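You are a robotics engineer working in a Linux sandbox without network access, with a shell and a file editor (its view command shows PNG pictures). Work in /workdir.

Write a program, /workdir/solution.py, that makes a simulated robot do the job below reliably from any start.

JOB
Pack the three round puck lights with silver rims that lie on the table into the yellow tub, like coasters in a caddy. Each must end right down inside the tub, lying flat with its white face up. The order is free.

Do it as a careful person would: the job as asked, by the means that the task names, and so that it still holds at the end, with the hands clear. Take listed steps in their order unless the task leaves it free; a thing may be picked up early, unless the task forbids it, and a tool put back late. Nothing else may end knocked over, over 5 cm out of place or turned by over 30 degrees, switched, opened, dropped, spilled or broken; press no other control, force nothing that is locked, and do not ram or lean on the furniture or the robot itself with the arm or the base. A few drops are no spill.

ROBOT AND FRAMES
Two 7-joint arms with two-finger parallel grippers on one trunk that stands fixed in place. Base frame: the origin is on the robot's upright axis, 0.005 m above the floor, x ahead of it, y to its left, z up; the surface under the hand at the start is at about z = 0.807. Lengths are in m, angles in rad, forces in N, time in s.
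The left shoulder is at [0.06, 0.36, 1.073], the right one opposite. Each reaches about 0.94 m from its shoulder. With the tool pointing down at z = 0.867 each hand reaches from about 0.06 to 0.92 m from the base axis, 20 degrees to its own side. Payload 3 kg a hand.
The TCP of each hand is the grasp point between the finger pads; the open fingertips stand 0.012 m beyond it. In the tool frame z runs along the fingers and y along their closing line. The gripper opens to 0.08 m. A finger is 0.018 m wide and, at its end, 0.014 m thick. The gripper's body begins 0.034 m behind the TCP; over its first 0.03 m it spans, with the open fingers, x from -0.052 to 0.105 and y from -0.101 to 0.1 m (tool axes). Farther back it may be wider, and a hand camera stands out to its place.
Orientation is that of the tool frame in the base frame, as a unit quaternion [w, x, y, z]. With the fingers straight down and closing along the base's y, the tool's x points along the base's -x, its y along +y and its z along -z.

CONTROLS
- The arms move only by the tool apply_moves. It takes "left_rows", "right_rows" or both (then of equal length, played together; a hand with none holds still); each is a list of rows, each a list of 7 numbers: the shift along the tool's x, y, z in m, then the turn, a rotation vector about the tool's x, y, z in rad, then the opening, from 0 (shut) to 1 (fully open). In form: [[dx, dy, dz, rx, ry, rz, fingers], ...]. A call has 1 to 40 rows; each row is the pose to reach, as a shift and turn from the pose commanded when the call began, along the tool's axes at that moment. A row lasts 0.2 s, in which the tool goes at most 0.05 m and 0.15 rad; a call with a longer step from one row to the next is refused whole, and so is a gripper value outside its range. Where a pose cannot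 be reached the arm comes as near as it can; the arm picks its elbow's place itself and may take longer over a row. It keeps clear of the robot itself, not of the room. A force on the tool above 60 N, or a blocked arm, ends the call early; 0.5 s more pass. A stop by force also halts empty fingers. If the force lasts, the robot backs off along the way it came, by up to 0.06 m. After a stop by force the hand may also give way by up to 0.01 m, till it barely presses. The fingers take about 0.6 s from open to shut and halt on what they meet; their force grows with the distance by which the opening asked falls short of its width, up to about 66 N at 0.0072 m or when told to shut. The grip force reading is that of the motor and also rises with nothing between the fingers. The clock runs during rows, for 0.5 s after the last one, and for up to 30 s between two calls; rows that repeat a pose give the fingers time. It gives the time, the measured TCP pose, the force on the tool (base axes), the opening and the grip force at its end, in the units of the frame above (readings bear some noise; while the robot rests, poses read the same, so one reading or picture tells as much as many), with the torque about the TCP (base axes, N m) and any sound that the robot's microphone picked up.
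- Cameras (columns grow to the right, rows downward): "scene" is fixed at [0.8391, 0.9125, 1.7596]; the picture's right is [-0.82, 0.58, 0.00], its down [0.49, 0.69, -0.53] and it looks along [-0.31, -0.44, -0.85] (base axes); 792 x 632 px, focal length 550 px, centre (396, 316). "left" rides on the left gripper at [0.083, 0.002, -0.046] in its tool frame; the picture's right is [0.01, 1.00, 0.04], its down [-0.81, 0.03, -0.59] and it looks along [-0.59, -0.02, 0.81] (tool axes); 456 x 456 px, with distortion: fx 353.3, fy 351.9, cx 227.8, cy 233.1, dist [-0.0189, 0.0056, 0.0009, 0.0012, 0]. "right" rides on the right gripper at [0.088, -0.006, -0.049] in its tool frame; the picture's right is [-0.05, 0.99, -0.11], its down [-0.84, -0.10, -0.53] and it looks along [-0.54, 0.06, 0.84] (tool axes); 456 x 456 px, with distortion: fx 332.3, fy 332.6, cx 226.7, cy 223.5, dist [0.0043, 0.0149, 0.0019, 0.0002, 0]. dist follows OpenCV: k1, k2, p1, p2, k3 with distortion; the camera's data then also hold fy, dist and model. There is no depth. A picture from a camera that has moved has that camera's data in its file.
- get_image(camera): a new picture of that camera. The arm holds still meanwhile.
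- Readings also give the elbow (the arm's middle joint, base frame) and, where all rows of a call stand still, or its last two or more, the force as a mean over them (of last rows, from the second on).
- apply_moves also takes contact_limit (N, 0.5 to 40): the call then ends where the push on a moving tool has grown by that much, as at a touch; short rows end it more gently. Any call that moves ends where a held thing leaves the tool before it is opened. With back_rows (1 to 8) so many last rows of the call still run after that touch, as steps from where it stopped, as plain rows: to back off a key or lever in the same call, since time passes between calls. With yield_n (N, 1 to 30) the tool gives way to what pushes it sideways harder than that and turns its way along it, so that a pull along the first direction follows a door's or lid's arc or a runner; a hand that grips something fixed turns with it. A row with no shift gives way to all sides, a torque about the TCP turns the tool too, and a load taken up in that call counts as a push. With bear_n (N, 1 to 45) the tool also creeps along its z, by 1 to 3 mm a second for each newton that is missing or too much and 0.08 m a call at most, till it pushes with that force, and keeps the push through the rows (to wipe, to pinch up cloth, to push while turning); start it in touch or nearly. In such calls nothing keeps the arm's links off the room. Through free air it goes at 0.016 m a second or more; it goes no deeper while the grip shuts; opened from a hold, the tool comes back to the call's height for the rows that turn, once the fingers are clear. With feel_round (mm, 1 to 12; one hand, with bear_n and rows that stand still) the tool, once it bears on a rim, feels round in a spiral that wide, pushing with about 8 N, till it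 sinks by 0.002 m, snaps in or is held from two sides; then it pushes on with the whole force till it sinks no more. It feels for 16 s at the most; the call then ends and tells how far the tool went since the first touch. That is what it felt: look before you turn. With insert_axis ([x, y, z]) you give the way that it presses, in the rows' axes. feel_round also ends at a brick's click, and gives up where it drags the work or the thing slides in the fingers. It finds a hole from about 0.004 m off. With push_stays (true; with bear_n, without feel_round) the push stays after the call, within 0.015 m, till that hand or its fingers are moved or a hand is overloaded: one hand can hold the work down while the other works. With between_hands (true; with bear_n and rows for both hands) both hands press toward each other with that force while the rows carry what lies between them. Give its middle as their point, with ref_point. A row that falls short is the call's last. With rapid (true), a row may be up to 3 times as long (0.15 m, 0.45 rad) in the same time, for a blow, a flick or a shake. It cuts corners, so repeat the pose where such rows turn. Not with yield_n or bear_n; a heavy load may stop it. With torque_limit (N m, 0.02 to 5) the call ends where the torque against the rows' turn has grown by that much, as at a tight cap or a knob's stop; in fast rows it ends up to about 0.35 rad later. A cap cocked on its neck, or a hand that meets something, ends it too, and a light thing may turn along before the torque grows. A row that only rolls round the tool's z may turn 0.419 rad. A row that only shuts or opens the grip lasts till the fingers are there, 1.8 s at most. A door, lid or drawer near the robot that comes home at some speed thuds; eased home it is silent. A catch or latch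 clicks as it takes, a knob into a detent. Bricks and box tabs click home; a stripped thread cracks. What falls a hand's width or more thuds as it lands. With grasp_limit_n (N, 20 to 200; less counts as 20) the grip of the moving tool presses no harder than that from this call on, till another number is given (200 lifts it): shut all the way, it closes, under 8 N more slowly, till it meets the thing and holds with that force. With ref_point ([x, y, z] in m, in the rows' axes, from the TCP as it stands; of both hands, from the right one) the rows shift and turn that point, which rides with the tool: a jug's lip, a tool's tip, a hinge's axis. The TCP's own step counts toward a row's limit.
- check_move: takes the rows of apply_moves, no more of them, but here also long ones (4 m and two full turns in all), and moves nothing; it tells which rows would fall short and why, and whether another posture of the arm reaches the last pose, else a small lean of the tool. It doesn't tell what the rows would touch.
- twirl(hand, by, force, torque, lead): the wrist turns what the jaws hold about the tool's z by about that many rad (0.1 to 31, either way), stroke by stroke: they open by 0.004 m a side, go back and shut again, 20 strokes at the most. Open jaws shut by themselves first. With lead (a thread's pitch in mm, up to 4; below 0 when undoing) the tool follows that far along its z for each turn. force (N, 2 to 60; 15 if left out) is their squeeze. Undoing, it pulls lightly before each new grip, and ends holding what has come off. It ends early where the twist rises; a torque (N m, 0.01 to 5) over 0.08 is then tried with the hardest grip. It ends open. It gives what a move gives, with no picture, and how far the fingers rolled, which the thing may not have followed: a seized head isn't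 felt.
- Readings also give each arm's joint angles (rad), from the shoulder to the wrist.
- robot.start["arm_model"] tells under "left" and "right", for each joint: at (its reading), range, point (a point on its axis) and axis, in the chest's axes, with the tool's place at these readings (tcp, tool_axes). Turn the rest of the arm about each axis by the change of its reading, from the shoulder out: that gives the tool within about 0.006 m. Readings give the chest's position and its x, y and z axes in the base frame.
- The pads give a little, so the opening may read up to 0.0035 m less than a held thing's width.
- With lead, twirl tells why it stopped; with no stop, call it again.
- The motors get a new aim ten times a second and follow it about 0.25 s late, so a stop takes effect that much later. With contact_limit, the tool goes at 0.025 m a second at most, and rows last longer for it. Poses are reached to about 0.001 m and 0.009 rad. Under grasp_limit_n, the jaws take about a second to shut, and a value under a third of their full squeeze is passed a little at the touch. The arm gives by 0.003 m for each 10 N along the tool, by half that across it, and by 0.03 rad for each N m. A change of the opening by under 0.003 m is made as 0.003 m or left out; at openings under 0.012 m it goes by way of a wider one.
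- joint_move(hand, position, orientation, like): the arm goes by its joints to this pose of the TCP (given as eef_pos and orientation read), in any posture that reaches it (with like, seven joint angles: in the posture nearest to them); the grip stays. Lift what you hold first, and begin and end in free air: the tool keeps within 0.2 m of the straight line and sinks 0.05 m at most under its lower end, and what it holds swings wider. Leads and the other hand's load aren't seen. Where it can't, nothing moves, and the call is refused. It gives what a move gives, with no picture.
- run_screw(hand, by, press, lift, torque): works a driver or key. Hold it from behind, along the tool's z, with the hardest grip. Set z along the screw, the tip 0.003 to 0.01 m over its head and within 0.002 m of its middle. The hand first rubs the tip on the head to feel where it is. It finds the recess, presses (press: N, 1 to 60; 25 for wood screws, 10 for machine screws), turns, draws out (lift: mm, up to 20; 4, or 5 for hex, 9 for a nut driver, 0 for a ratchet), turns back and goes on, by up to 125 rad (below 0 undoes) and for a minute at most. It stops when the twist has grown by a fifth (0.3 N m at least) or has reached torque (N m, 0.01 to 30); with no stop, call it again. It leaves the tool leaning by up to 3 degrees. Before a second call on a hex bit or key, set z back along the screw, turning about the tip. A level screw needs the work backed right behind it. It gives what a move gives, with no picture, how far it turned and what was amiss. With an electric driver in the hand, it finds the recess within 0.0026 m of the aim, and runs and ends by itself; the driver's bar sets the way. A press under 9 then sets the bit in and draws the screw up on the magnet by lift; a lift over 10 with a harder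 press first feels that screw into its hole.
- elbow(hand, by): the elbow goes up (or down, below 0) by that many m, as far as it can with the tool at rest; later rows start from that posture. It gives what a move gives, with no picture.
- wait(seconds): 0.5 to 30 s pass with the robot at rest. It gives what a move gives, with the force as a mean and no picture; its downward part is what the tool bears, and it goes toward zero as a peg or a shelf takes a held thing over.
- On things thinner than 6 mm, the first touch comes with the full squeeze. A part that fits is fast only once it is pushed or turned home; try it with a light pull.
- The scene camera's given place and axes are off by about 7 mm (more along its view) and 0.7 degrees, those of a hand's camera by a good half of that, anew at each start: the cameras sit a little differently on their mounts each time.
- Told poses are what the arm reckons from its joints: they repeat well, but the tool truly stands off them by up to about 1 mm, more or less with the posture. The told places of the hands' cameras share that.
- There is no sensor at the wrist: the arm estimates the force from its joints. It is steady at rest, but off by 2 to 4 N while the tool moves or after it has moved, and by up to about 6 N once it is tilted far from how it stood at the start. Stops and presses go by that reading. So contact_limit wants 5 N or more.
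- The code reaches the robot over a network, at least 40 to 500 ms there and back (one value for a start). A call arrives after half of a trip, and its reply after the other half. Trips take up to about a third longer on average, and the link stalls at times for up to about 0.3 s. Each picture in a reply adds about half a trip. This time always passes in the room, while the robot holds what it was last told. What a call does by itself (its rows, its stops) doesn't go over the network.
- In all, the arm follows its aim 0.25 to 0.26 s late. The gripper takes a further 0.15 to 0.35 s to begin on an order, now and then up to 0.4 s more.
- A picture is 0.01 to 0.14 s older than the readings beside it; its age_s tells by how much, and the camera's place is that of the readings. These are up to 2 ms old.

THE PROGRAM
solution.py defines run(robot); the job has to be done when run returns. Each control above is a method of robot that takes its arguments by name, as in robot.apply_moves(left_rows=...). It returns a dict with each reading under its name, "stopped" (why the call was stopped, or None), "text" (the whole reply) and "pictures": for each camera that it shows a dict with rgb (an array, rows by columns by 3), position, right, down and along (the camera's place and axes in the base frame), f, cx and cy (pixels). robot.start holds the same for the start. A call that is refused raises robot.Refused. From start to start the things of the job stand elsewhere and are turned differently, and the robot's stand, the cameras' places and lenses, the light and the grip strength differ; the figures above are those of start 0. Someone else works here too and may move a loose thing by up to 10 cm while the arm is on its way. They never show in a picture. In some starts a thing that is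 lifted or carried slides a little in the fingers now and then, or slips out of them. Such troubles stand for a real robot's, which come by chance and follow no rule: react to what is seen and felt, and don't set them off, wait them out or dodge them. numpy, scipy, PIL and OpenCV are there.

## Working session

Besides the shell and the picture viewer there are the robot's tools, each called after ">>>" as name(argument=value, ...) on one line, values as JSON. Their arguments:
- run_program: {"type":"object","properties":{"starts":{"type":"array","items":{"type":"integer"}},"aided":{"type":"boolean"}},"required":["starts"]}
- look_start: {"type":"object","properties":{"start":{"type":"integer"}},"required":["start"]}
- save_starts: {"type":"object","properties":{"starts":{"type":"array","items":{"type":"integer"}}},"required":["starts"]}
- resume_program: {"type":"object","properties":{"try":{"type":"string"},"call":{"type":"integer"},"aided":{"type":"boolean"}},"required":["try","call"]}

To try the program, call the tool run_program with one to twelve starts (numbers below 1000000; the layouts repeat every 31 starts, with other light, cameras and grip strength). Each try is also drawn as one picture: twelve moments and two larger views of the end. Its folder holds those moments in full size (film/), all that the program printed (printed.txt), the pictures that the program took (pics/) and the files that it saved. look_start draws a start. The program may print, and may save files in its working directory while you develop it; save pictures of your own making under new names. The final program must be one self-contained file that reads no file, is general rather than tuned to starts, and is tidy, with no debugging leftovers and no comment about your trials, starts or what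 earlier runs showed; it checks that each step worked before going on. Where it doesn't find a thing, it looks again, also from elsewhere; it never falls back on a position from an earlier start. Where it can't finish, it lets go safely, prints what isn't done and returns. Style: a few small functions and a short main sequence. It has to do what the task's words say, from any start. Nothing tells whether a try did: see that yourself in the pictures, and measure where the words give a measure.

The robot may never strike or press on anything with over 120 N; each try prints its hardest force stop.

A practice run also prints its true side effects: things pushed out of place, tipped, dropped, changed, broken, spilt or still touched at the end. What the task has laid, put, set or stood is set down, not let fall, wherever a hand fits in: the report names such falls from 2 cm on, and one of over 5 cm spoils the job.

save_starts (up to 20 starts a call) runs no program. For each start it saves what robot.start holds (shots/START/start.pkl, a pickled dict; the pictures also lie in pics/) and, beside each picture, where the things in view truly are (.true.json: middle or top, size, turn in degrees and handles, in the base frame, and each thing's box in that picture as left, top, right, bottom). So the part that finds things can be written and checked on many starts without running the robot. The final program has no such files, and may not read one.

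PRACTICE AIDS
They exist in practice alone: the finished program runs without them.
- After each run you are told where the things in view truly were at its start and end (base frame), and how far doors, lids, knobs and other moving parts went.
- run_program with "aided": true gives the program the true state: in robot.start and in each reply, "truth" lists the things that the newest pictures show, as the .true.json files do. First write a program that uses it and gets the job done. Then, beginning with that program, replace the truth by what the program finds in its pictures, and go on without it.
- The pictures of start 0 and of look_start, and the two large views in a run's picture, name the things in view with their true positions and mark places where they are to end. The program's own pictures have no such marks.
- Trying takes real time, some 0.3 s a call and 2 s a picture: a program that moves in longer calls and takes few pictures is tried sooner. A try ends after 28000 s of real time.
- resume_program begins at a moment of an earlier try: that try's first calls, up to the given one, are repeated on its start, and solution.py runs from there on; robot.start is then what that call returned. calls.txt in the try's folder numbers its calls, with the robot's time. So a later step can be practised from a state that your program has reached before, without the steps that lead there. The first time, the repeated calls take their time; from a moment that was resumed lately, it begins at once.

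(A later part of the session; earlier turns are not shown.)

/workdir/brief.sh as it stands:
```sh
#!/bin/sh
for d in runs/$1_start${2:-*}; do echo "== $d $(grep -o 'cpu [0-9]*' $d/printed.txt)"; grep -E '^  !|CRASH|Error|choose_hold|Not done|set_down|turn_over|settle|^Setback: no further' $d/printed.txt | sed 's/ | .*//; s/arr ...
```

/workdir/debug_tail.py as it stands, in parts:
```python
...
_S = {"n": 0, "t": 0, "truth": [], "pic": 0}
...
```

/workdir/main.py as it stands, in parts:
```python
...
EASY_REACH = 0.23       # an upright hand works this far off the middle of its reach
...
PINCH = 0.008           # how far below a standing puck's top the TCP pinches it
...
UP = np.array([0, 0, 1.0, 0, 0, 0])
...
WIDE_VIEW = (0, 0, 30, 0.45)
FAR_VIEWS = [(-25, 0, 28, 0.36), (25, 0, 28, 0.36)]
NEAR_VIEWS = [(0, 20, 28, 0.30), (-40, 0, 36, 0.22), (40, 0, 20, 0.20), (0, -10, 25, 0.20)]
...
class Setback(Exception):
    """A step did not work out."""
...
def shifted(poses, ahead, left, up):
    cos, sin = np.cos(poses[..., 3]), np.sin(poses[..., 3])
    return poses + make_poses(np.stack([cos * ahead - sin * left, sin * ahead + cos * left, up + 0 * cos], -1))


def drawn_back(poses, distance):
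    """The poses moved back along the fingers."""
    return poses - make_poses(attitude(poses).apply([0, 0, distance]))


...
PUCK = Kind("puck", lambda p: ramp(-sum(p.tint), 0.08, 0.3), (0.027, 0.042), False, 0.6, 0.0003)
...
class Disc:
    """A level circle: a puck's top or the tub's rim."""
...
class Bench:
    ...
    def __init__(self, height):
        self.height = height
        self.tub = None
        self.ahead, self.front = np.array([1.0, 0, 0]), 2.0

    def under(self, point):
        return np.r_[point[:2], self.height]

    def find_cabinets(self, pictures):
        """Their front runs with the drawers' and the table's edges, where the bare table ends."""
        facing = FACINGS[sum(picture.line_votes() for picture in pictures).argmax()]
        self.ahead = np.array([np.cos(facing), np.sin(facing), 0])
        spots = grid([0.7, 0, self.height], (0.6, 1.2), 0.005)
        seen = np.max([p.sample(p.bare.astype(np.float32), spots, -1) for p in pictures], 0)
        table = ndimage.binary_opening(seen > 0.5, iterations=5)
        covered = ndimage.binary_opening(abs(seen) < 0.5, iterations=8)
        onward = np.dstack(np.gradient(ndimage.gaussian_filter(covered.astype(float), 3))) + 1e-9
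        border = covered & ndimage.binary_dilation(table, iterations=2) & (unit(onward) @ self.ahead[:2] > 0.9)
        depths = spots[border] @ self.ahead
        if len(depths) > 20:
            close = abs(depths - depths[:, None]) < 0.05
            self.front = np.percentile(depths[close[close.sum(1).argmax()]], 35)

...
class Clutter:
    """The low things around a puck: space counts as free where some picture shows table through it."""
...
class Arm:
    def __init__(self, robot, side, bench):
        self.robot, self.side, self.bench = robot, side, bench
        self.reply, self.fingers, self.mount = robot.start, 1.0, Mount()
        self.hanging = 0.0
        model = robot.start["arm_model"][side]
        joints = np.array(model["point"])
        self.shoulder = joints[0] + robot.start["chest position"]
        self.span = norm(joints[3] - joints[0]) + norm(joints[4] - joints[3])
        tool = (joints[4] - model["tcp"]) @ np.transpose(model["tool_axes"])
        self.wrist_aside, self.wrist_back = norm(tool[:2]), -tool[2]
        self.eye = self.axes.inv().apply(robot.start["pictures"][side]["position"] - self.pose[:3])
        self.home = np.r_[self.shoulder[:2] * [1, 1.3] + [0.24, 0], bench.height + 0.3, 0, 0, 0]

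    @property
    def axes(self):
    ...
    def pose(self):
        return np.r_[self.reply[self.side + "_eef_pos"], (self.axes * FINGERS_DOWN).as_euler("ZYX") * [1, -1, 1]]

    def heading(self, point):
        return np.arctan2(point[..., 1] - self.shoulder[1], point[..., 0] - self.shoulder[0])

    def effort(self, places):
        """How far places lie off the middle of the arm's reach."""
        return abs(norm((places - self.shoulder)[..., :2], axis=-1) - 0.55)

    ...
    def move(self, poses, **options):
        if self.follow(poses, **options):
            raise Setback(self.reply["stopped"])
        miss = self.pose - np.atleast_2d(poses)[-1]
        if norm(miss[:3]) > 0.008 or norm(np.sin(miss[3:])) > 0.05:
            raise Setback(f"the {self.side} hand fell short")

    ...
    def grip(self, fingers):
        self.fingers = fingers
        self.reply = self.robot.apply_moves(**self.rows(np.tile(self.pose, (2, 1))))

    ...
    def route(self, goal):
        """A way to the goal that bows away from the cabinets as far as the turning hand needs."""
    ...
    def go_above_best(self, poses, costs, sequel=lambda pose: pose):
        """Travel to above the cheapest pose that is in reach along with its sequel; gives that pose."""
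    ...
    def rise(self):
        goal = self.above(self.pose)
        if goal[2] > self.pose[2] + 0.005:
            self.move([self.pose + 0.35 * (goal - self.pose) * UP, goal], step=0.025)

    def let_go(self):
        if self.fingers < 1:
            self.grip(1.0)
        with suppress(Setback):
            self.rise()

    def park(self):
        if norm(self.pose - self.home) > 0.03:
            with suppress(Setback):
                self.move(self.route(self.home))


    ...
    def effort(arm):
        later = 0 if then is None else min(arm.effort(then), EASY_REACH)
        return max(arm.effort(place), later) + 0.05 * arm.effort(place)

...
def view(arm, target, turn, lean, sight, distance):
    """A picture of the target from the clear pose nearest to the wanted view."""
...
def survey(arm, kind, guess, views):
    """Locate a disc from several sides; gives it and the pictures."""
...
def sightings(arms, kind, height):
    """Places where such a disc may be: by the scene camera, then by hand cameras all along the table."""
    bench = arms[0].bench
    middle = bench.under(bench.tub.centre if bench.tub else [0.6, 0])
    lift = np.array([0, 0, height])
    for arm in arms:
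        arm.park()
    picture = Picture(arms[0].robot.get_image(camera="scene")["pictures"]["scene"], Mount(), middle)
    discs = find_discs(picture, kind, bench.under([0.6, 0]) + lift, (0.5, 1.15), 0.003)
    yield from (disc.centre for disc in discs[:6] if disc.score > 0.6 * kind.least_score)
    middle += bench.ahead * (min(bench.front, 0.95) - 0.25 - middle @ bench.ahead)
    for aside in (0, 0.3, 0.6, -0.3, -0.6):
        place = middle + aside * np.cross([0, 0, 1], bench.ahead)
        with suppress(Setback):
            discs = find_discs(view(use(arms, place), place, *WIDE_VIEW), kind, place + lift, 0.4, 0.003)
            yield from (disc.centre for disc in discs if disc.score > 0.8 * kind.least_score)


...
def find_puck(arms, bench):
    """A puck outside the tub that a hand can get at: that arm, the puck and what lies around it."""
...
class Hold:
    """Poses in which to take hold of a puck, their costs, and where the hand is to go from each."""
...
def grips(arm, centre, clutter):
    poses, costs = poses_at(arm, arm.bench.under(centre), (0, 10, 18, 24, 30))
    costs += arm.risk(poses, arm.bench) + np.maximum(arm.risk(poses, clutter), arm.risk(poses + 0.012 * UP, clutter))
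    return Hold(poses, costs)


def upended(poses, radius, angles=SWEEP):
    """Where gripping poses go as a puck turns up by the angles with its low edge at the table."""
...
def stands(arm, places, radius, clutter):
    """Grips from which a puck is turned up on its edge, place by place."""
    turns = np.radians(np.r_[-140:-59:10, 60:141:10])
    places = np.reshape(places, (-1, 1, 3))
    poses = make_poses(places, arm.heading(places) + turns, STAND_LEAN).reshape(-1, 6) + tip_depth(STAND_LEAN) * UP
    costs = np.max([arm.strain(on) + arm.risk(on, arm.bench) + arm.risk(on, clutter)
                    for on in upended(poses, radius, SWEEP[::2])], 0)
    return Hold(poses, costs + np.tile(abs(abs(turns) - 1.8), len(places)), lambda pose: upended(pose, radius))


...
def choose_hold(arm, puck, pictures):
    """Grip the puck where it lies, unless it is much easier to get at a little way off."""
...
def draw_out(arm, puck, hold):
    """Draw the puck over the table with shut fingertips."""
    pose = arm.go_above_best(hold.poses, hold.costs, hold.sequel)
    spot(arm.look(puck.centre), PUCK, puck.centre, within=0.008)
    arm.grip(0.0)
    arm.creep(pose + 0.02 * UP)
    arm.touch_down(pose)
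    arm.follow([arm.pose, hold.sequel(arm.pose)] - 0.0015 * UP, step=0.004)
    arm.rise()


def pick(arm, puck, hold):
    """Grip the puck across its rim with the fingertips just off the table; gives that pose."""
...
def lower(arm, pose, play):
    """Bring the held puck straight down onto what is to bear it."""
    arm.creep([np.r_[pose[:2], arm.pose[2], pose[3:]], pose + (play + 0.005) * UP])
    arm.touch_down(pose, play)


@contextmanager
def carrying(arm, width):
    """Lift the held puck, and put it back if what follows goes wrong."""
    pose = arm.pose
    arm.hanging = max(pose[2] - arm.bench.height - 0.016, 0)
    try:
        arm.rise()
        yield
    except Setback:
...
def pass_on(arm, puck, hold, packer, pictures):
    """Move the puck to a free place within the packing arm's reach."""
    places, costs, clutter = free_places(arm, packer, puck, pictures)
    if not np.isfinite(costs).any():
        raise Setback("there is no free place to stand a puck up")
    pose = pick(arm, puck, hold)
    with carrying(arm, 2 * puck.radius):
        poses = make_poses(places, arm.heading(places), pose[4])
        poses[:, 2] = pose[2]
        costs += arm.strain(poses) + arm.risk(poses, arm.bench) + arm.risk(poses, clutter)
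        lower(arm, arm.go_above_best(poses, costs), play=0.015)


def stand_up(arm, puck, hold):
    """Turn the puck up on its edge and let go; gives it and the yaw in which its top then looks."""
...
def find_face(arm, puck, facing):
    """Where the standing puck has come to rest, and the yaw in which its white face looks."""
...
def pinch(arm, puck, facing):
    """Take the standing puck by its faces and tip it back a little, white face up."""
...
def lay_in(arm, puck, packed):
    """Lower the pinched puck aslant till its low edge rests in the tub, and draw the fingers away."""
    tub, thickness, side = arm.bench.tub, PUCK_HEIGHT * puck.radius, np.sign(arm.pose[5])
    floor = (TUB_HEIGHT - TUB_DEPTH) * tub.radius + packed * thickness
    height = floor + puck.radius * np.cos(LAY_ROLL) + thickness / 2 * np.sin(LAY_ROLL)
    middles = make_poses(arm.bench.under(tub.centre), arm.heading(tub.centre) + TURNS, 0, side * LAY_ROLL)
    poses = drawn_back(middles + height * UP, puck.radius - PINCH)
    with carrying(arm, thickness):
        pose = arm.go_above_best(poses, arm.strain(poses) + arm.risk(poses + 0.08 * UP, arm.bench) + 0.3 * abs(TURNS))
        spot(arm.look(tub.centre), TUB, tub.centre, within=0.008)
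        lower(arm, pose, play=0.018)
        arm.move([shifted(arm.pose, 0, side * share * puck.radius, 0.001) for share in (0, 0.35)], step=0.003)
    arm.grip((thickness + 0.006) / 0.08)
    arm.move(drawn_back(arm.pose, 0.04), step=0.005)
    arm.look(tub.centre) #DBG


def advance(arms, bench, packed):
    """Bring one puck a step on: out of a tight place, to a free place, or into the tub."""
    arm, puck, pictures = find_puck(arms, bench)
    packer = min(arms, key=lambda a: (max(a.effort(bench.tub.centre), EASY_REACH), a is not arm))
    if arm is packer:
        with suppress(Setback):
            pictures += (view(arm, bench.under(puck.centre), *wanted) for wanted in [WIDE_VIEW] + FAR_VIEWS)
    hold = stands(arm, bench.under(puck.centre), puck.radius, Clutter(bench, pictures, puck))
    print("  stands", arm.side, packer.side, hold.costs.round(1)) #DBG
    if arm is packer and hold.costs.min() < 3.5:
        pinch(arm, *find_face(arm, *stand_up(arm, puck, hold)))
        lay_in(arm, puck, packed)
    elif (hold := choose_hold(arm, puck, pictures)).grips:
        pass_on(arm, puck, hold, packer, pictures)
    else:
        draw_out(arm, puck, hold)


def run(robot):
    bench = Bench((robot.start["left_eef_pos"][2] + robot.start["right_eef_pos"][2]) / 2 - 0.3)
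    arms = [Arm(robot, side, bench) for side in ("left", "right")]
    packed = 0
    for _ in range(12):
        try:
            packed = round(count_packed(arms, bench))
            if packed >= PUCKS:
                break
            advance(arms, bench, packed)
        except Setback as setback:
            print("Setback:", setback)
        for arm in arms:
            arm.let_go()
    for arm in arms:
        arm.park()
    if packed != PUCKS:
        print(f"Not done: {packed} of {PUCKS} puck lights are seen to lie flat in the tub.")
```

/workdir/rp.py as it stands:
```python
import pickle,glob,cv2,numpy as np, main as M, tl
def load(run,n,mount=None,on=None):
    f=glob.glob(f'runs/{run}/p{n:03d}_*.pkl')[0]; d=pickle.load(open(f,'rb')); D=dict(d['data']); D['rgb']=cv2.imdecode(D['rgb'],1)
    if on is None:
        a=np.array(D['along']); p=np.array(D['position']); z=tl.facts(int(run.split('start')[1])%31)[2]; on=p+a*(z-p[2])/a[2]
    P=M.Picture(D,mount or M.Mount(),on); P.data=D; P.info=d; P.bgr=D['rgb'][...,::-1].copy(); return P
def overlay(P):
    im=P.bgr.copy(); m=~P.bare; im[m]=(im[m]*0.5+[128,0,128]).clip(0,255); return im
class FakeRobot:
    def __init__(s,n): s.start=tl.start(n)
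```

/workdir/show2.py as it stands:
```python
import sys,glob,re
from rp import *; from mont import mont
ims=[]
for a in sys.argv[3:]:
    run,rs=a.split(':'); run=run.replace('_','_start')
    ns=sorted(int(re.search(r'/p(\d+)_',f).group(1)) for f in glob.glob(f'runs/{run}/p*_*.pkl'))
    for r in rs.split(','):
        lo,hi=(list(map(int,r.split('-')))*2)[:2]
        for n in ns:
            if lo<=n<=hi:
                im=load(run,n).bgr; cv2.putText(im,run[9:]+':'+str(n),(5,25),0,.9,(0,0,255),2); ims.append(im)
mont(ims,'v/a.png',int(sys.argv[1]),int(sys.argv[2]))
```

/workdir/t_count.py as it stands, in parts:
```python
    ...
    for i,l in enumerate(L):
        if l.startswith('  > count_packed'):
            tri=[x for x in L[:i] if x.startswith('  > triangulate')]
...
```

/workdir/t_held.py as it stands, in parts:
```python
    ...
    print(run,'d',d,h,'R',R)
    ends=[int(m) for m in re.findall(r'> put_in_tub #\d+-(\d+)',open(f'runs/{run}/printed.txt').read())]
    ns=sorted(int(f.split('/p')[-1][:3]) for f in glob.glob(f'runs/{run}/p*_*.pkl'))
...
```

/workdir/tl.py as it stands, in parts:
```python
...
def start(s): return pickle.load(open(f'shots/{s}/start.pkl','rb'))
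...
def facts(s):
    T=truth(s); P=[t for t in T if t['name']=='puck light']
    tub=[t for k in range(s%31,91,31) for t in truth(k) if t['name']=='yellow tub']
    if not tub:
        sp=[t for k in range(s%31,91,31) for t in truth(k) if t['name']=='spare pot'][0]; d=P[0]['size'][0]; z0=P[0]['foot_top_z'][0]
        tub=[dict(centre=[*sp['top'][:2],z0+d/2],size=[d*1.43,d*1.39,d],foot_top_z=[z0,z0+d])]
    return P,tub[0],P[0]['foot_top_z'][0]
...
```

```bash
cd /workdir && cat > story.py <<'E'
"""story.py RUN [start]: compact account of the steps of a try."""
import sys,glob,re,numpy as np
num=r'-?\d+\.?\d*(?:e-?\d+)?'
def things(l):
    t=l.split(' | ')[-1] if ' | ' in l else ''
    P=[(np.array(eval(a)),b) for a,b in re.findall(r'P(\[[^\]]*\])(/\w+)?',t)]; T=re.findall(r'T(\[[^\]]*\])',t)
    return P,(np.array(eval(T[0])) if T else None)
mm=lambda v:str((np.asarray(v)*1000).round().astype(int)).replace(' ',',').replace('[,','[').replace(',,',',').replace(',,',',')
for d in sorted(glob.glob('runs/%s_start%s'%(sys.argv[1],sys.argv[2] if len(sys.argv)>2 else '*'))):
    out=[]; T0=None; pk=None; Tb=None
    for l in open(d+'/printed.txt'):
        P,T=things(l); head=l.split(' | ')[0]
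        if T0 is None: T0=T
        v=[float(x) for x in re.findall(num,re.sub(r'#\d+-\d+|float\d\d','',head))]
        n=(re.findall(r'#\d+-(\d+)',head) or [''])[0]
        near=lambda c:min(P,key=lambda p:np.linalg.norm(p[0][:2]-c[:2])) if P else None
        if l.startswith('  > count_packed'): out.append('\n #%s n=%.1f'%(n,v[0]))
        elif l.startswith('  stands'): w=l.split(); out.append('%s%s st=%s'%(w[1][0],w[2][0],min(v) if v else 'inf'))
        elif l.startswith('  > free_places'): out.append('free(%d,%s)'%(v[1],'%.1f'%v[5] if len(v)>5 else 'inf'))
        elif l.startswith('  > pick'): pk=np.array(v[:3]); out.append('pick(%.2f,%.2f,y%d,l%d)'%(v[0],v[1],np.degrees(v[3]),round(np.degrees(v[4]))))
        elif l.startswith('  > pass_on'): out.append('passed')
        elif l.startswith('  > draw_out'): out.append('drawn')
        elif l.startswith('  > find_face'):
            p=near(np.array(v[:3])); out.append('face(%.2f'%v[4]+(' rolled %d err%s'%(np.linalg.norm(p[0][:2]-pk[:2])*1000,mm(v[:2]-p[0][:2])) if p else ' off %d'%(np.linalg.norm(v[:2]-pk[:2])*1000))+')'); Tb=T
        elif l.startswith('  > lay_in'): out.append('LAID'+(' tub'+mm((T-T0)[:2]) if T is not None and T0 is not None else ''))
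        elif l.startswith('  ! ') and not l.startswith('  ! spot') and not (out and out[-1].startswith('!')): out.append('!%s#%s'%(l.split()[1],n))
        elif l.startswith('Setback'): out.append('<'+re.sub(r'stopped in row \d+ \(\w+ hand\): ','',l[9:].strip())[:48]+'>')
        elif l.startswith(('Not done','CRASH','cpu')) or 'Error' in l: out.append(l.strip())
    print('==',d[5:],*out)
E
python3 story.py 024
```

```text
== 024_start12 
 #30 n=0.0 rr st=inf free(43,0.5) pick(0.70,0.03,y21,l0) passed 
 #92 n=0.0 rr st=0.4 pick(0.64,-0.74,y76,l26) face(0.83 rolled 3 err[1,-1]) LAID tub[-1,-3] 
 #158 n=1.2 rr st=1.3 pick(0.52,-0.76,y78,l26) face(1.00 rolled 1 err[0,0]) LAID tub[-1,-1] 
 #225 n=2.1 rr st=2.3 !pick#250 <the right hand finds no clear pose> 
 #259 n=2.1 rr st=2.4 pick(0.47,-0.13,y-90,l26) face(0.77 rolled 0 err[3,-1]) LAID tub[-1,-1] 
 #324 n=3.1 cpu 12
== 024_start16 
 #30 n=0.0 ll st=0.1 pick(0.58,0.70,y-77,l26) face(1.00 rolled 1 err[0,2]) LAID tub[1,8] 
 #96 n=1.0 ll st=inf free(56,0.4) pick(0.48,-0.02,y-22,l0) passed 
 #147 n=1.1 ll st=0.1 pick(0.42,0.06,y-139,l26) face(0.93 rolled 48 err[2,0]) LAID tub[0,21] 
 #212 n=2.1 ll st=inf free(35,2.6) pick(0.66,0.45,y18,l10) passed 
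 #263 n=2.1 ll st=2.9 pick(0.62,0.64,y96,l26) face(0.98 rolled 2 err[0,1]) LAID tub[0,20] 
 #329 n=3.0 cpu 10
== 024_start20 
 #30 n=0.0 ll st=inf free(40,1.5) pick(0.40,0.69,y35,l0) passed 
 #81 n=0.0 ll st=inf free(30,2.4) pick(0.55,0.74,y68,l0) passed 
 #132 n=0.0 ll st=inf free(50,0.8) pick(0.38,0.27,y-55,l0) passed 
 #183 n=0.0 ll st=0.2 pick(0.46,0.80,y-62,l26) face(0.96 rolled 1 err[-1,0]) LAID tub[-1,1] 
 #249 n=1.1 ll st=0.9 pick(0.66,0.64,y95,l26) face(0.92 rolled 6 err[-1,1]) LAID tub[0,3] 
 #323 n=2.1 ll st=2.5 pick(0.62,0.34,y98,l26) face(0.99 rolled 1 err[-1,1]) LAID tub[0,3] 
 #398 n=3.0 cpu 13
== 024_start5 
 #30 n=0.0 ll st=1.3 pick(0.35,0.71,y-79,l26) face(0.97 rolled 4 err[-2,0]) LAID tub[3,6] 
 #98 n=1.0 ll st=0.1 pick(0.41,0.59,y-67,l26) face(0.83 rolled 6 err[1,0]) !lay_in#146 <the held thing left the tool; the commanded pose> 
 #156 n=1.1 rr st=3.8 free(31,0.8) pick(0.39,0.24,y61,l0) passed 
 #208 n=1.0 rr st=1.2 !pick#234 <the right hand finds no clear pose> 
 #244 n=1.0 rr st=1.1 !pick#270 <the right hand finds no clear pose> 
 #280 n=1.0 rr st=1.4 !pick#306 <the right hand finds no clear pose> 
 #316 n=1.0 rr st=1.4 !pick#342 <the right hand finds no clear pose> 
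 #352 n=1.1 rr st=1.1 !pick#378 <the right hand finds no clear pose> 
 #388 n=1.0 rr st=1.4 pick(0.36,0.18,y-49,l26) face(0.91 rolled 9 err[0,2]) !lay_in#441 <the held thing left the tool; the commanded pose> 
 #452 n=1.1 ll st=0.1 pick(0.43,0.52,y-76,l26) !stand_up#486 <the held thing left the tool; the commanded pose> 
 #497 n=1.0 ll st=0.1 pick(0.43,0.53,y-75,l26) !stand_up#531 <the held thing left the tool; the commanded pose> 
 #542 n=1.1 ll st=0.1 pick(0.43,0.53,y-75,l26) !stand_up#576 <the held thing left the tool; the commanded pose> Not done: 1 of 3 puck lights are seen to lie flat in the tub. cpu 18
```

```bash
cd /workdir && cat > seg.sh <<'E'
#!/bin/sh
# seg.sh RUN START FROM TO
awk -v a=$3 -v b=$4 '{ if (match($0,/#[0-9]+(-[0-9]+)?/)) { s=substr($0,RSTART+1,RLENGTH-1); sub(/.*-/,"",s); n=s+0 } if (n>=a && n<=b) print }' runs/$1_start$2/printed.txt | sed 's/array//g; s/np.float..//g; s/stopped in row/row/; s/(\(left\|right\) hand): the//; s/Disc(centre=//' | sed "${5:-s/ q \[[^]]*\]//}" | tr -s ' ' | cut -c1-${W:-190}
E
chmod +x seg.sh; ./seg.sh 024 16 177 204; echo; ./seg.sh 024 5 480 487;  W=260 ./seg.sh 024 5 229 234 's/F \[[^]]*\]//'; W=260 ./seg.sh 024 12 247 250 's/F \[[^]]*\]//'
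```

```text
 #177 t=228.3 l [0.4207, 0.0598, 0.9434] F [-3.3, 1.4, -2.7] op 0.0799 row 12 force on the tool changed by as much as was asked; the commanded pose now l
 #178 t=229.1 l [0.4193, 0.0608, 0.9461] F [-3.5, 1.4, -3.1] op 0.0799 
 #179 t=231.1 l [0.4193, 0.0609, 0.946] F [-3.6, 1.4, -3.0] op 0.0721 
 > pick #170-179 (([ 0.4193, 0.0609, 0.946 , -2.4333, 0.4519, 0.0007]), 'table 0.9282') | P[0.419,0.061,0.936] P[0.664,0.45,0.935] P[0.444,0.355,0.94] T[0.444,0.349,0.966]
 #180 t=235.3 l [0.4108, 0.0542, 0.9756] F [-0.9, -0.1, 3.1] op 0.0721 
 #181 t=237.6 l [0.4112, 0.0541, 0.9657] F [-1.3, -0.5, 3.7] op 0.0721 row 8 force on the tool changed by as much as was asked; the commanded pose now li
 #182 t=239.1 l [0.4113, 0.0541, 0.9657] F [-1.4, -0.6, 3.9] op 0.0799 
 #184 t=243.9 l [0.3895, 0.0351, 1.0582] F [1.9, -1.1, 3.2] op 0.0799 
 > stand_up #170-184 ((([0.4193, 0.0609, 0.9641]), radius=(0.035872956804617516), score=1.0), (-2.4333387627170264)), 'table 0.9282') | P[0.448,0.022,0.965]/90 P[0.664,0.45,0.935] P[0.444,0.
 #186 t=248.2 l [0.3562, 0.0063, 1.0637] F [-0.2, 0.0, 3.4] op 0.0799 
 > spot #187-187 ('white face', ([0.0027, 0.0516, 0. ]), 0.0304, 0.93) | P[0.448,0.022,0.965]/90 P[0.664,0.45,0.935] P[0.444,0.355,0.94] T[0.444,0.349,0.966]
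 > find_face #184-187 ((([0.4497, 0.0223, 0.9641]), radius=(0.035872956804617516), score=(0.92616963)), (-2.4333387627170264)), 'table 0.9282') | P[0.448,0.022,0.965]/90 P[0.664,0.45,0.935] 
 #189 t=250.7 l [0.4494, 0.0213, 1.0435] F [-2.8, -0.8, 0.9] op 0.0799 
 #190 t=253.4 l [0.4501, 0.0235, 0.9921] F [-2.9, -0.4, 0.5] op 0.0799 
 #191 t=255.3 l [0.45, 0.0236, 0.9917] F [-2.8, -0.5, 0.6] op 0.0135 
 #192 t=257.1 l [0.4494, 0.021, 0.9921] F [-2.2, 0.8, -2.5] op 0.0135 
 > pinch #187-192 (None, 'table 0.9282') | P[0.439,0.013,0.968]/63 P[0.664,0.45,0.935] P[0.444,0.355,0.94] T[0.444,0.349,0.966]
 #193 t=258.6 l [0.4499, 0.0224, 1.0909] F [-2.8, 1.2, -5.2] op 0.0135 
 #195 t=262.2 l [0.4456, 0.3605, 1.0919] F [-2.9, 0.8, -4.3] op 0.0135 
 > spot #196-196 ('tub', ([0.4449, 0.3487, 1.0004]), 0.0523, 0.69) | P[0.445,0.348,1.068]/63 P[0.664,0.45,0.935] P[0.444,0.355,0.94] T[0.444,0.349,0.966]
 #197 t=266.4 l [0.444, 0.3617, 1.0286] F [-3.2, 2.1, -3.8] op 0.0135 
 #198 t=270.0 l [0.4451, 0.3627, 1.0055] F [-4.0, 2.4, -1.3] op 0.0135 row 14 force on the tool changed by as much as was asked; the commanded pose now l
 #199 t=271.7 l [0.4446, 0.3497, 1.0064] F [-4.6, 1.5, -3.8] op 0.0135 
 #200 t=273.2 l [0.4447, 0.3497, 1.0063] F [-4.7, 1.6, -3.3] op 0.0197 
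 #201 t=275.7 l [0.4456, 0.3675, 1.0419] F [-2.8, 2.1, -3.8] op 0.0197 
 > lay_in #192-202 (None, 'table 0.9282') | P[0.444,0.354,0.953] P[0.664,0.45,0.935] P[0.444,0.357,0.94] T[0.444,0.352,0.966]
 #203 t=277.6 l [0.4455, 0.3675, 1.0418] F [-2.8, 2.1, -3.8] op 0.0799 

 > spot #480-480 ('puck', ([0.432 , 0.5155, 0.9439]), 0.037, 0.97) | P[0.429,0.113,0.937]/180 P[0.577,0.175,0.941] P[0.431,0.517,0.937]/180 T[0.576,0.172,0.967]
 #481 t=596.0 l [0.4315, 0.5179, 0.9651] F [0.4, -0.9, 1.9] op 0.08 
 #482 t=598.9 l [0.4308, 0.5185, 0.9459] F [-0.2, -0.5, 2.9] op 0.08 row 11 force on the tool changed by as much as was asked; the commanded pose now l
 #483 t=599.8 l [0.4315, 0.518, 0.9492] F [0.1, -0.7, 2.3] op 0.08 
 #484 t=601.7 l [0.4315, 0.518, 0.9491] F [0.0, -0.8, 2.5] op 0.071 
 > pick #475-484 (([ 0.4315, 0.518 , 0.9491, -1.3402, 0.4579, -0.0028]), 'table 0.9307') | P[0.429,0.113,0.937]/180 P[0.577,0.175,0.941] P[0.431,0.518,0.937]/180 T[0.576,0.172,0.967]
 #485 t=604.3 l [0.4333, 0.5092, 0.9815] F [1.0, -0.1, 0.6] op 0.0 row 9 held thing left the tool; the commanded pose is now the measured one
 #486 t=605.3 l [0.4334, 0.5087, 0.9818] F [1.1, -0.3, 0.5] op 0.0 
 ! stand_up #475-486 row 9 held thing left the tool; the commanded pose is now the measured one | P[0.429,0.113,0.937]/180 P[0.577,0.175,0.941] P[0.43,0.525,0.937]/180 T[0.576,0.172,0.967]
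Setback: row 9 held thing left the tool; the commanded pose is now the measured one
 #487 t=607.2 l [0.4334, 0.5087, 0.9818] F [1.1, -0.3, 0.5] op 0.08 
 #230 t=301.5 r [0.3537, 0.0968, 1.2015] op 0.08 q [-1.031, 0.134, 2.094, 1.806, -0.115, 1.401, -0.504] 
 stands right right [1.9 1.9 1.2 inf inf inf inf inf inf inf inf inf inf inf inf inf inf inf]
 check: right hand would fall short: row 15, 16, 17, 18, 19 (row 15: ... ort: row 15, 16, 17, 18, 19 (row 15: the arm would meet the other arm; short by 0.005 m and 0.0 rad; another posture of the arm reaches the last pose)
 check: right hand would fall short: row 13, 14, 15, 16, 17, 18, 19, ... 4, 15, 16, 17, 18, 19, 20 (row 13: the arm would meet the other arm; short by 0.004 m and 0.087 rad; another posture of the arm reaches the last pose)
 check: right hand would fall short: row 14, 15, 16, 17, 18, 19 (row ... ow 14, 15, 16, 17, 18, 19 (row 14: the arm would meet the other arm; short by 0.009 m and 0.105 rad; another posture of the arm reaches the last pose)
 ! pick #231-234 the right hand finds no clear pose | P[0.36,0.18,0.937] P[0.577,0.175,0.941] P[0.431,0.517,0.937]/180 T[0.576,0.172,0.967]
 ! stand_up #231-234 the right hand finds no clear pose | P[0.36,0.18,0.937] P[0.577,0.175,0.941] P[0.431,0.517,0.937]/180 T[0.576,0.172,0.967]
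Setback: the right hand finds no clear pose
 #247 t=349.5 r [0.4284, -0.2039, 1.1012] op 0.0801 q [-1.653, 0.824, 2.246, 2.431, -0.625, 1.353, -0.098] 
 stands right right [inf 2.9 2.3 inf inf inf inf inf inf inf inf inf inf inf inf inf inf inf]
 check: right hand would fall short: row 12, 13, 14, 15, 16, 17, 18, ... 16, 17, 18, 19 (row 12: joint 3, 7 at its end (1 is at the shoulder); short by 0.003 m and 0.07 rad; another posture of the arm reaches the last pose)
 check: right hand would fall short: row 12, 13, 14, 15, 16, 17, 18, ... 7, 18, 19, 20 (row 12: joint 3, 7 at its end (1 is at the shoulder); short by 0.008 m and 0.192 rad; another posture of the arm reaches the last pose)
 ! pick #248-250 the right hand finds no clear pose | P[0.525,-0.462,0.853] P[0.468,-0.133,0.838] P[0.524,-0.467,0.841] T[0.524,-0.468,0.863]
 ! stand_up #248-250 the right hand finds no clear pose | P[0.525,-0.462,0.853] P[0.468,-0.133,0.838] P[0.524,-0.467,0.841] T[0.524,-0.468,0.863]
Setback: the right hand finds no clear pose
```

```bash
cd /workdir && W=230 ./seg.sh 024 5 139 150 | grep -v 'Setback\|find_face'; echo; W=230 ./seg.sh 024 5 435 446 | grep -v 'Setback\|find_face'; W=130 ./seg.sh 024 5 529 531;  W=130 ./seg.sh 024 5 574 576; python3 show2.py 4 350 024_5:457-480
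```

```text
 #140 t=185.7 l [0.4174, 0.5832, 1.0452] F [0.7, -0.8, 0.9] op 0.08 
 #141 t=188.4 l [0.4164, 0.5823, 0.9949] F [0.8, -0.9, 0.3] op 0.08 
 #142 t=190.4 l [0.4164, 0.5823, 0.9945] F [0.8, -0.9, 0.1] op 0.0133 
 #143 t=192.2 l [0.4173, 0.5829, 0.9949] F [-0.7, -1.1, -0.2] op 0.0133 
 > pinch #138-143 (None, 'table 0.9306') | P[0.39,0.24,0.937] P[0.577,0.175,0.941] P[0.421,0.571,0.969]/64 T[0.576,0.172,0.967]
 #144 t=193.4 l [0.4166, 0.5827, 1.0784] F [0.1, -0.4, 1.9] op 0.0 row 4 held thing left the tool; the commanded pose is now the measured one
 #145 t=194.5 l [0.4166, 0.5827, 1.0781] F [-0.2, 0.1, 1.7] op 0.0 
 #146 t=195.5 l [0.4166, 0.5827, 1.0781] F [-0.2, -0.2, 1.4] op 0.0 
 ! lay_in #143-146 row 4 held thing left the tool; the commanded pose is now the measured one | P[0.39,0.24,0.937] P[0.577,0.175,0.941] P[0.431,0.517,0.937]/180
 #147 t=197.1 l [0.4166, 0.5827, 1.0781] F [-0.4, -0.2, 1.7] op 0.08 
 #149 t=201.7 l [0.5777, 0.1379, 1.0871] F [0.0, 0.6, 1.7] op 0.08 
 > spot #150-150 ('tub', ([0.5764, 0.1716, 1.0063]), 0.0509, 0.98) | P[0.39,0.24,0.937] P[0.577,0.175,0.941] P[0.431,0.517,0.937]/180 T[0.576,0.172,0.967]

 #435 t=539.9 r [0.367, 0.1879, 0.9913] F [1.0, -0.8, 0.0] op 0.0133 
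 #436 t=542.4 r [0.3677, 0.188, 0.9925] F [0.6, -2.1, -3.6] op 0.0133 
 > pinch #431-436 (None, 'table 0.9293') | P[0.374,0.179,0.971]/63 P[0.577,0.175,0.941] P[0.431,0.517,0.937]/180 T[0.576,0.172,0.967]
 #437 t=543.8 r [0.3674, 0.1881, 1.0909] F [0.8, -1.1, -2.5] op 0.0137 
 #439 t=544.5 r [0.3794, 0.1874, 1.0912] F [0.9, -2.5, -0.6] op 0.0 row 1 held thing left the tool; the commanded pose is now the measured one
 #440 t=545.6 r [0.379, 0.1872, 1.0915] F [0.8, -1.9, -1.2] op 0.0 
 #441 t=546.6 r [0.379, 0.1872, 1.0914] F [0.8, -2.0, -1.2] op 0.0 
 ! lay_in #436-441 row 1 held thing left the tool; the commanded pose is now the measured one | P[0.429,0.113,0.937]/180 P[0.577,0.175,0.941] P[0.431,0.517,0.937]/180 T[0.576,0.172,0.967]
 #442 t=548.4 r [0.379, 0.1872, 1.0914] F [0.8, -1.9, -1.2] op 0.08 
 #443 t=553.0 r [0.3001, -0.4684, 1.2375] F [0.9, -1.2, 0.6] op 0.08 
 #445 t=557.8 l [0.577, 0.1386, 1.0885] F [1.4, -0.4, 0.9] op 0.08 
 > spot #446-446 ('tub', ([0.5765, 0.1728, 1.0069]), 0.0504, 0.97) | P[0.429,0.113,0.937]/180 P[0.577,0.175,0.941] P[0.431,0.517,0.937]/180 T[0.576,0.172,0.967]
 #529 t=657.5 l [0.43, 0.5257, 0.9483] F [0.7, -0.3, -0.3] op 0.0714 
 > pick #520-529 (([ 0.43 , 0.5257, 0.9483, -1.319 , 0.4543, 0. ]), 'table 0.9306') | P[0.429,0.113,0.937]/180 P[0.577,0.175,0.941
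 #530 t=659.9 l [0.433, 0.5185, 0.979] F [1.5, -0.2, 0.3] op 0.0 row 8 held thing left the tool; the commanded pose is now the mea
 #531 t=660.9 l [0.4326, 0.5182, 0.9794] F [1.3, -0.5, 0.7] op 0.0 
 ! stand_up #520-531 row 8 held thing left the tool; the commanded pose is now the measured one | P[0.429,0.113,0.937]/180 P[0.577
Setback: row 8 held thing left the tool; the commanded pose is now the measured one
 #574 t=710.9 l [0.4289, 0.5278, 0.9487] F [1.0, 0.2, 1.2] op 0.0714 
 > pick #565-574 (([ 0.4289, 0.5278, 0.9487, -1.3172, 0.4482, -0.0026]), 'table 0.9305') | P[0.429,0.113,0.937]/180 P[0.577,0.175,
 #575 t=714.2 l [0.4317, 0.5178, 0.9795] F [1.8, 0.0, 0.7] op 0.0211 row 13 held thing left the tool; the commanded pose is now th
 #576 t=715.2 l [0.4317, 0.5178, 0.9794] F [1.8, -0.6, 0.7] op 0.0 
 ! stand_up #565-576 row 13 held thing left the tool; the commanded pose is now the measured one | P[0.429,0.113,0.937]/180 P[0.57
Setback: row 13 held thing left the tool; the commanded pose is now the measured one
```

View /workdir/v/a.png

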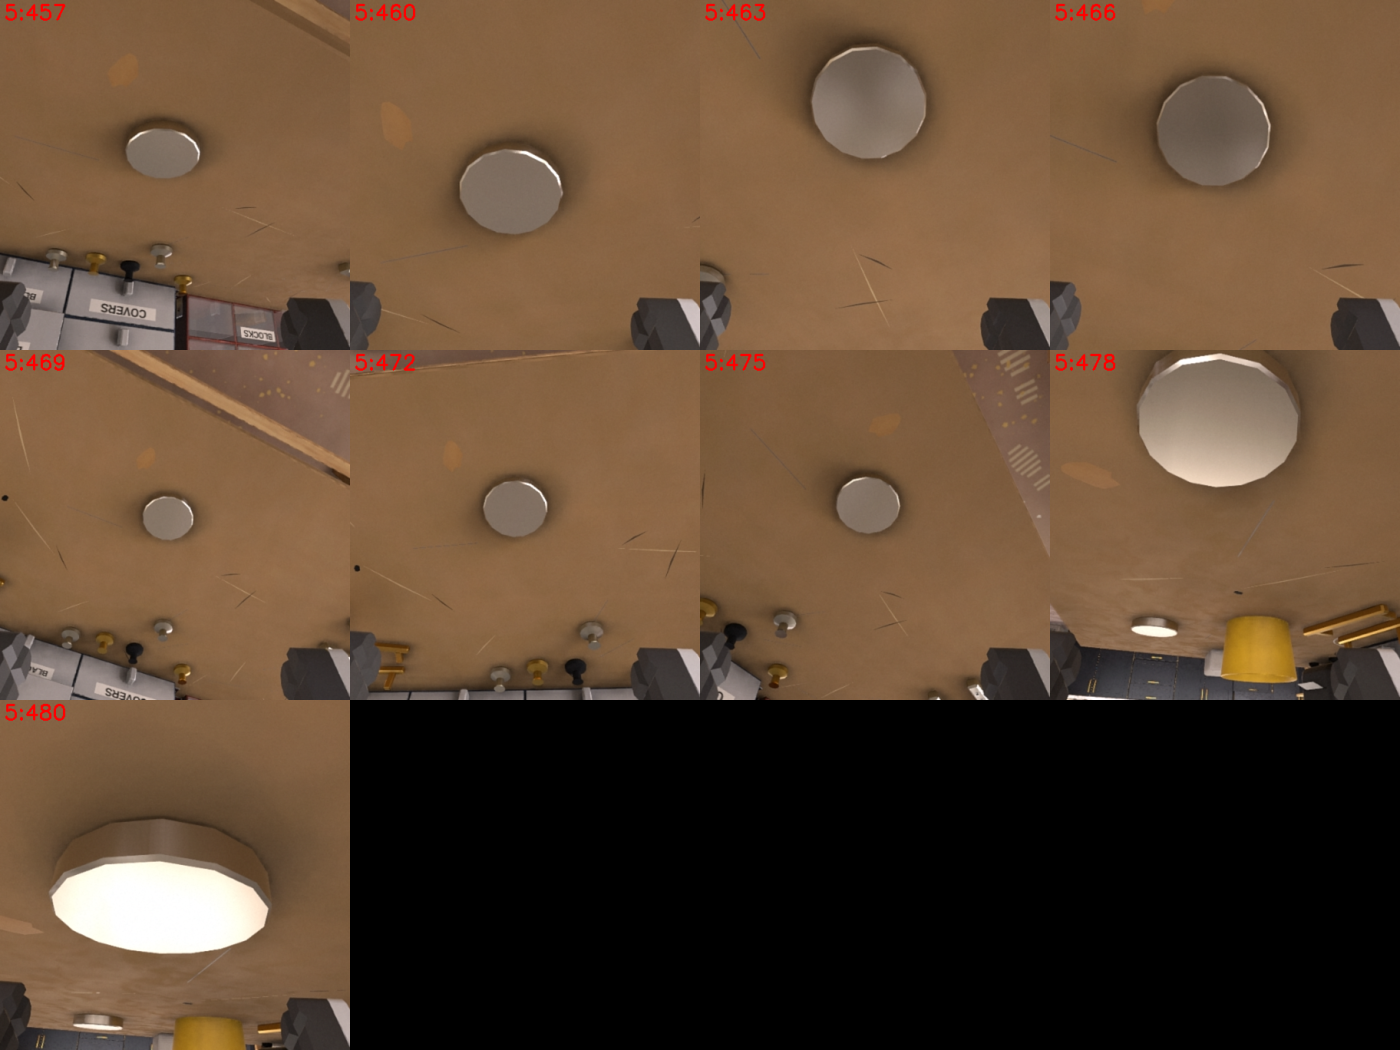

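```bash
cd /workdir && for s in 5 16 12 20; do echo "start $s picks:" $(grep -B1 '  > pick' runs/024_start$s/printed.txt | grep -o 'op [0-9.]*' | cut -c4-); done; python3 - <<'E'
import re,glob,numpy as np,tl
for s in (5,16,12,20):
    print(s,tl.facts(s)[0][0]['size'])
    out=[]
    for l in open(f'runs/024_start{s}/printed.txt'):
        m=re.match(r'\s+#(\d+) t=\S+ (\w) (\[.*?\]) F.* q (\[.*?\])',l)
        if m:
            p=eval(m[3]); q=eval(m[4])
            if abs(p[0]-0.3)<0.004 and abs(abs(p[1])-0.468)<0.004: out.append('%s(%.1f,%.1f,%.1f)'%(m[2],*q[:3]))
    print(' '.join(out))
print(tl.start(5)['arm_model']['right']['range'])
E
grep -l joint_move *.py
```

```text
start 5 picks: 0.0702 0.0714 0.0714 0.0714 0.071 0.0714 0.0714
start 16 picks: 0.0699 0.0707 0.0721 0.071 0.071
start 12 picks: 0.0605 0.0588 0.0588 0.0591
start 20 picks: 0.0661 0.067 0.0676 0.0661 0.0676 0.0658
5 [0.072, 0.072, 0.013]
l(-0.4,-0.9,-0.0) r(0.4,-1.1,-0.4) l(-0.0,-0.9,-0.2) l(2.0,1.0,-2.8) l(1.9,1.1,-2.7) r(-2.1,1.4,2.6) l(2.0,1.0,-2.8) r(-2.2,1.3,2.6) l(2.0,1.0,-2.8) r(-2.3,1.3,2.6) l(2.0,1.0,-2.8) r(-2.3,1.3,2.6) l(2.0,1.0,-2.8) r(-2.3,1.3,2.6) l(2.0,1.0,-2.8) r(-2.3,1.3,2.6) l(2.0,1.0,-2.8) r(-2.0,1.5,2.6) l(2.0,1.0,-2.8) l(1.9,1.0,-2.7) l(2.0,1.0,-2.7) l(1.8,1.0,-2.7) l(2.0,1.1,-2.7) l(1.8,1.1,-2.7) l(1.6,1.2,-2.6)
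16 [0.073, 0.073, 0.014]
l(-0.2,-1.0,-0.1) r(0.4,-1.1,-0.4) l(-0.0,-1.0,-0.2) l(0.3,-1.1,-0.4) l(0.5,-1.2,-0.5) l(0.6,-1.2,-0.5) l(0.7,-1.3,-0.6) l(0.9,-1.4,-0.6)
12 [0.062, 0.062, 0.011]
l(0.3,-1.1,-0.5) r(-0.3,-1.0,-0.1) r(-0.6,-1.0,0.1) r(-0.9,-1.1,0.4) r(-2.5,1.4,2.5) r(-2.5,1.4,2.5) r(-2.5,1.4,2.5) r(-1.3,-1.2,0.6)
20 [0.069, 0.069, 0.013]
l(-0.1,-1.0,-0.2) r(0.4,-1.1,-0.4) l(0.1,-1.0,-0.3) l(0.4,-1.1,-0.4) l(0.6,-1.2,-0.5) l(0.8,-1.3,-0.6) l(0.9,-1.4,-0.6) l(0.9,-1.3,-0.6) l(0.5,-1.1,-0.5)
[[-2.86234, 2.86234], [-1.72788, 1.72788], [-2.86234, 2.86234], [0.10472, 3.03687], [-2.86234, 2.86234], [-0.57596, 3.12414], [-3.64774, 2.07694]]
```

```bash
cd /workdir && python3 - <<'E'
import re,glob,pickle,numpy as np
for s in (5,16,12,20):
    t=open(f'runs/024_start{s}/printed.txt').read()
    for m in re.finditer(r'op (\S+) q[^\n]*\n  > pick #\d+-(\d+) \(array\(\[(.*?)\]',t):
        n=int(m[2]); pose=np.array(eval(m[3]))
        f=glob.glob(f'runs/024_start{s}/p{n+4:03d}_*.pkl'); g=glob.glob(f'runs/024_start{s}/p{n+8:03d}_*.pkl')
        if not f or not g or pose[4]<0.4: continue
        o=[]
        for ff in (f,g):
            T=pickle.load(open(ff[0],'rb'))['truth']; p=min((x for x in T if x['name']=='puck light'),key=lambda x:np.linalg.norm(x['centre']-pose[:3]))
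            d=p['centre']-pose[:3]; c,sn=np.cos(pose[3]),np.sin(pose[3]); o.append('ahead %.0f left %.0f tilt %s'%(1000*(d[0]*c+d[1]*sn),1000*(-d[0]*sn+d[1]*c),p.get('tilt')))
        print(s,n,m[1],o)
E
```

```text
5 63 0.0702 ['ahead 3 left -0 tilt 90', 'ahead 2 left 4 tilt 90']
5 130 0.0714 ['ahead 6 left 1 tilt 90', 'ahead 6 left 1 tilt 90']
5 423 0.0714 ['ahead -1 left 4 tilt 90', 'ahead 0 left 10 tilt 90']
16 62 0.0699 ['ahead -0 left -1 tilt 90', 'ahead -0 left -1 tilt 90']
16 179 0.0721 ['ahead 1 left 3 tilt 90', 'ahead 4 left 48 tilt 90']
16 295 0.071 ['ahead 2 left -2 tilt 90', 'ahead 2 left -2 tilt 90']
12 124 0.0588 ['ahead 3 left -2 tilt 90', 'ahead 3 left -2 tilt 90']
12 190 0.0588 ['ahead 1 left -1 tilt 90', 'ahead 1 left -1 tilt 90']
12 291 0.0591 ['ahead -1 left 0 tilt 90', 'ahead -1 left 0 tilt 90']
20 215 0.0661 ['ahead 1 left 1 tilt 90', 'ahead 1 left 1 tilt 90']
20 290 0.0676 ['ahead 0 left -7 tilt 90', 'ahead 1 left -6 tilt 90']
20 364 0.0658 ['ahead 1 left 1 tilt 90', 'ahead 1 left 1 tilt 90']
```

```bash
cd /workdir && python3 - <<'E'
s=open('main.py').read()
def rep(a,b):
    global s
    assert s.count(a)>=1,a
    s=s.replace(a,b)
rep('''        self.ahead, self.front = np.array([1.0, 0, 0]), 2.0
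''','''        self.ahead, self.front = np.array([1.0, 0, 0]), 2.0
        self.mishaps = []
''')
rep('''    def find_cabinets(''','''    def trouble(self, places):
        """How often something went wrong with a puck near these places."""
        return sum(norm((places - mishap)[..., :2], axis=-1) < 0.06 for mishap in self.mishaps)

    def find_cabinets(''')
rep('''        if norm(self.pose - self.home) > 0.03:
            with suppress(Setback):
                self.move(self.route(self.home))
''','''        """Go home, and unwind the arm there if its elbow has wandered."""
        with suppress(Setback, self.robot.Refused):
            if norm(self.pose - self.home) > 0.03:
                self.move(self.route(self.home))
            if abs(self.reply[self.side + "_joint angles"][2]) > 0.35:
                self.reply = self.robot.joint_move(hand=self.side, position=self.home[:3].tolist(),
                                                   orientation=[0, 0, 1, 0], like=self.posture)
''')
rep('''bench.height + 0.3, 0, 0, 0]
''','''bench.height + 0.3, 0, 0, 0]
        self.posture = [self.heading(self.home), -0.9, 0, 2.5, 0, 1.6, self.heading(self.home)]
''')
rep('''    yield from (disc.centre for disc in discs[:6] if disc.score > 0.6 * kind.least_score)
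''','''    yield from sorted((disc.centre for disc in discs[:6] if disc.score > 0.6 * kind.least_score), key=bench.trouble)
''')
rep('''    return Hold(poses, costs + np.tile(abs(abs(turns) - 1.8), len(places)), lambda pose: upended(pose, radius))''',
'''    costs += np.ravel(abs(abs(turns) - 1.8) + 1.5 * arm.bench.trouble(places) + 0 * places[..., 0])
    return Hold(poses, costs, lambda pose: upended(pose, radius))''')
rep('''"""Move the puck to a free place within the packing arm's reach."""''','''"""Move the puck to a free place within the packing arm's reach; gives that place."""''')
rep('''        lower(arm, arm.go_above_best(poses, costs), play=0.015)
''','''        goal = arm.go_above_best(poses, costs)
        lower(arm, goal, play=0.015)
    arm.let_go()
    return np.r_[goal[:2], puck.centre[2]]
''')
rep('''"""Draw the puck over the table with shut fingertips."""''','''"""Draw the puck over the table with shut fingertips; gives its new place."""''')
rep('''- 0.0015 * UP, step=0.004)
    arm.rise()
''','''- 0.0015 * UP, step=0.004)
    arm.rise()
    arm.let_go()
    return puck.centre + (hold.sequel(pose) - pose)[:3]
''')
rep('''    poses = drawn_back(middles + height * UP, puck.radius - PINCH)''','''    poses = drawn_back(shifted(middles, 0, 0.2 * side * puck.radius, height), puck.radius - PINCH)''')
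rep("for share in (0, 0.35)]","for share in (0, 0.15)]")
a=s.index("def advance("); b=s.index("def run(robot)")
s=s[:a]+'''def make_room(arm, packer, puck, pictures):
    """Draw or carry the puck on till the packing arm has room to stand it up; gives it and the grips."""
    bench = arm.bench
    for _ in range(8):
        if arm is packer:
            with suppress(Setback):
                pictures += (view(arm, bench.under(puck.centre), *wanted) for wanted in [WIDE_VIEW] + FAR_VIEWS)
            hold = stands(arm, bench.under(puck.centre), puck.radius, Clutter(bench, pictures, puck))
            print("  stands", arm.side, packer.side, hold.costs.round(1)) #DBG
            if hold.costs.min() < 3.5:
                return puck, hold
        with bench.minding(puck):
            hold = choose_hold(arm, puck, pictures)
            place = pass_on(arm, puck, hold, packer, pictures) if hold.grips else draw_out(arm, puck, hold)
        if hold.grips and arm is not packer:
            arm.park()
            arm = packer
        puck, pictures = survey(arm, PUCK, place, NEAR_VIEWS)
    raise Setback("no room is found to stand a puck up")


def pack_one(arms, bench, packed):
    arm, puck, pictures = find_puck(arms, bench)
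    packer = min(arms, key=lambda a: (max(a.effort(bench.tub.centre), EASY_REACH), a is not arm))
    puck, hold = make_room(arm, packer, puck, pictures)
    with bench.minding(puck):
        standing, facing = stand_up(packer, puck, hold)
        pinch(packer, *find_face(packer, standing, facing))
        lay_in(packer, puck, packed)


'''+s[b:]
rep("advance(arms, bench, packed)","pack_one(arms, bench, packed)")
rep('''    def trouble(self, places):''','''    @contextmanager
    def minding(self, puck):
        """Note the puck's place if what follows goes wrong."""
        self.mishaps.append(puck.centre)
        yield
        self.mishaps.pop()

    def trouble(self, places):''')
open('main.py','w').write(s)
E
cat > exp_flip.py <<'E'

_lay=lay_in
_S['flips']=0
def lay_in(arm,puck,packed):
    _S['flips']+=1
    if _S['flips']%3==0: return _lay(arm,puck,packed)
    pose=arm.pose
    arm.move([np.r_[pose[:5],0]+0.006*UP,np.r_[pose[:5],-pose[5]]],step=0.003)
    arm.grip(0.25); arm.move(drawn_back(arm.pose,0.04),step=0.005); print('Setback: FLIPPED')
E
sed 's/for _ in range(12):/for _ in range(7):/' main.py | cat - debug_tail.py exp_flip.py > solution.py; python3 -c "import solution"
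```

```text
(no output)
```

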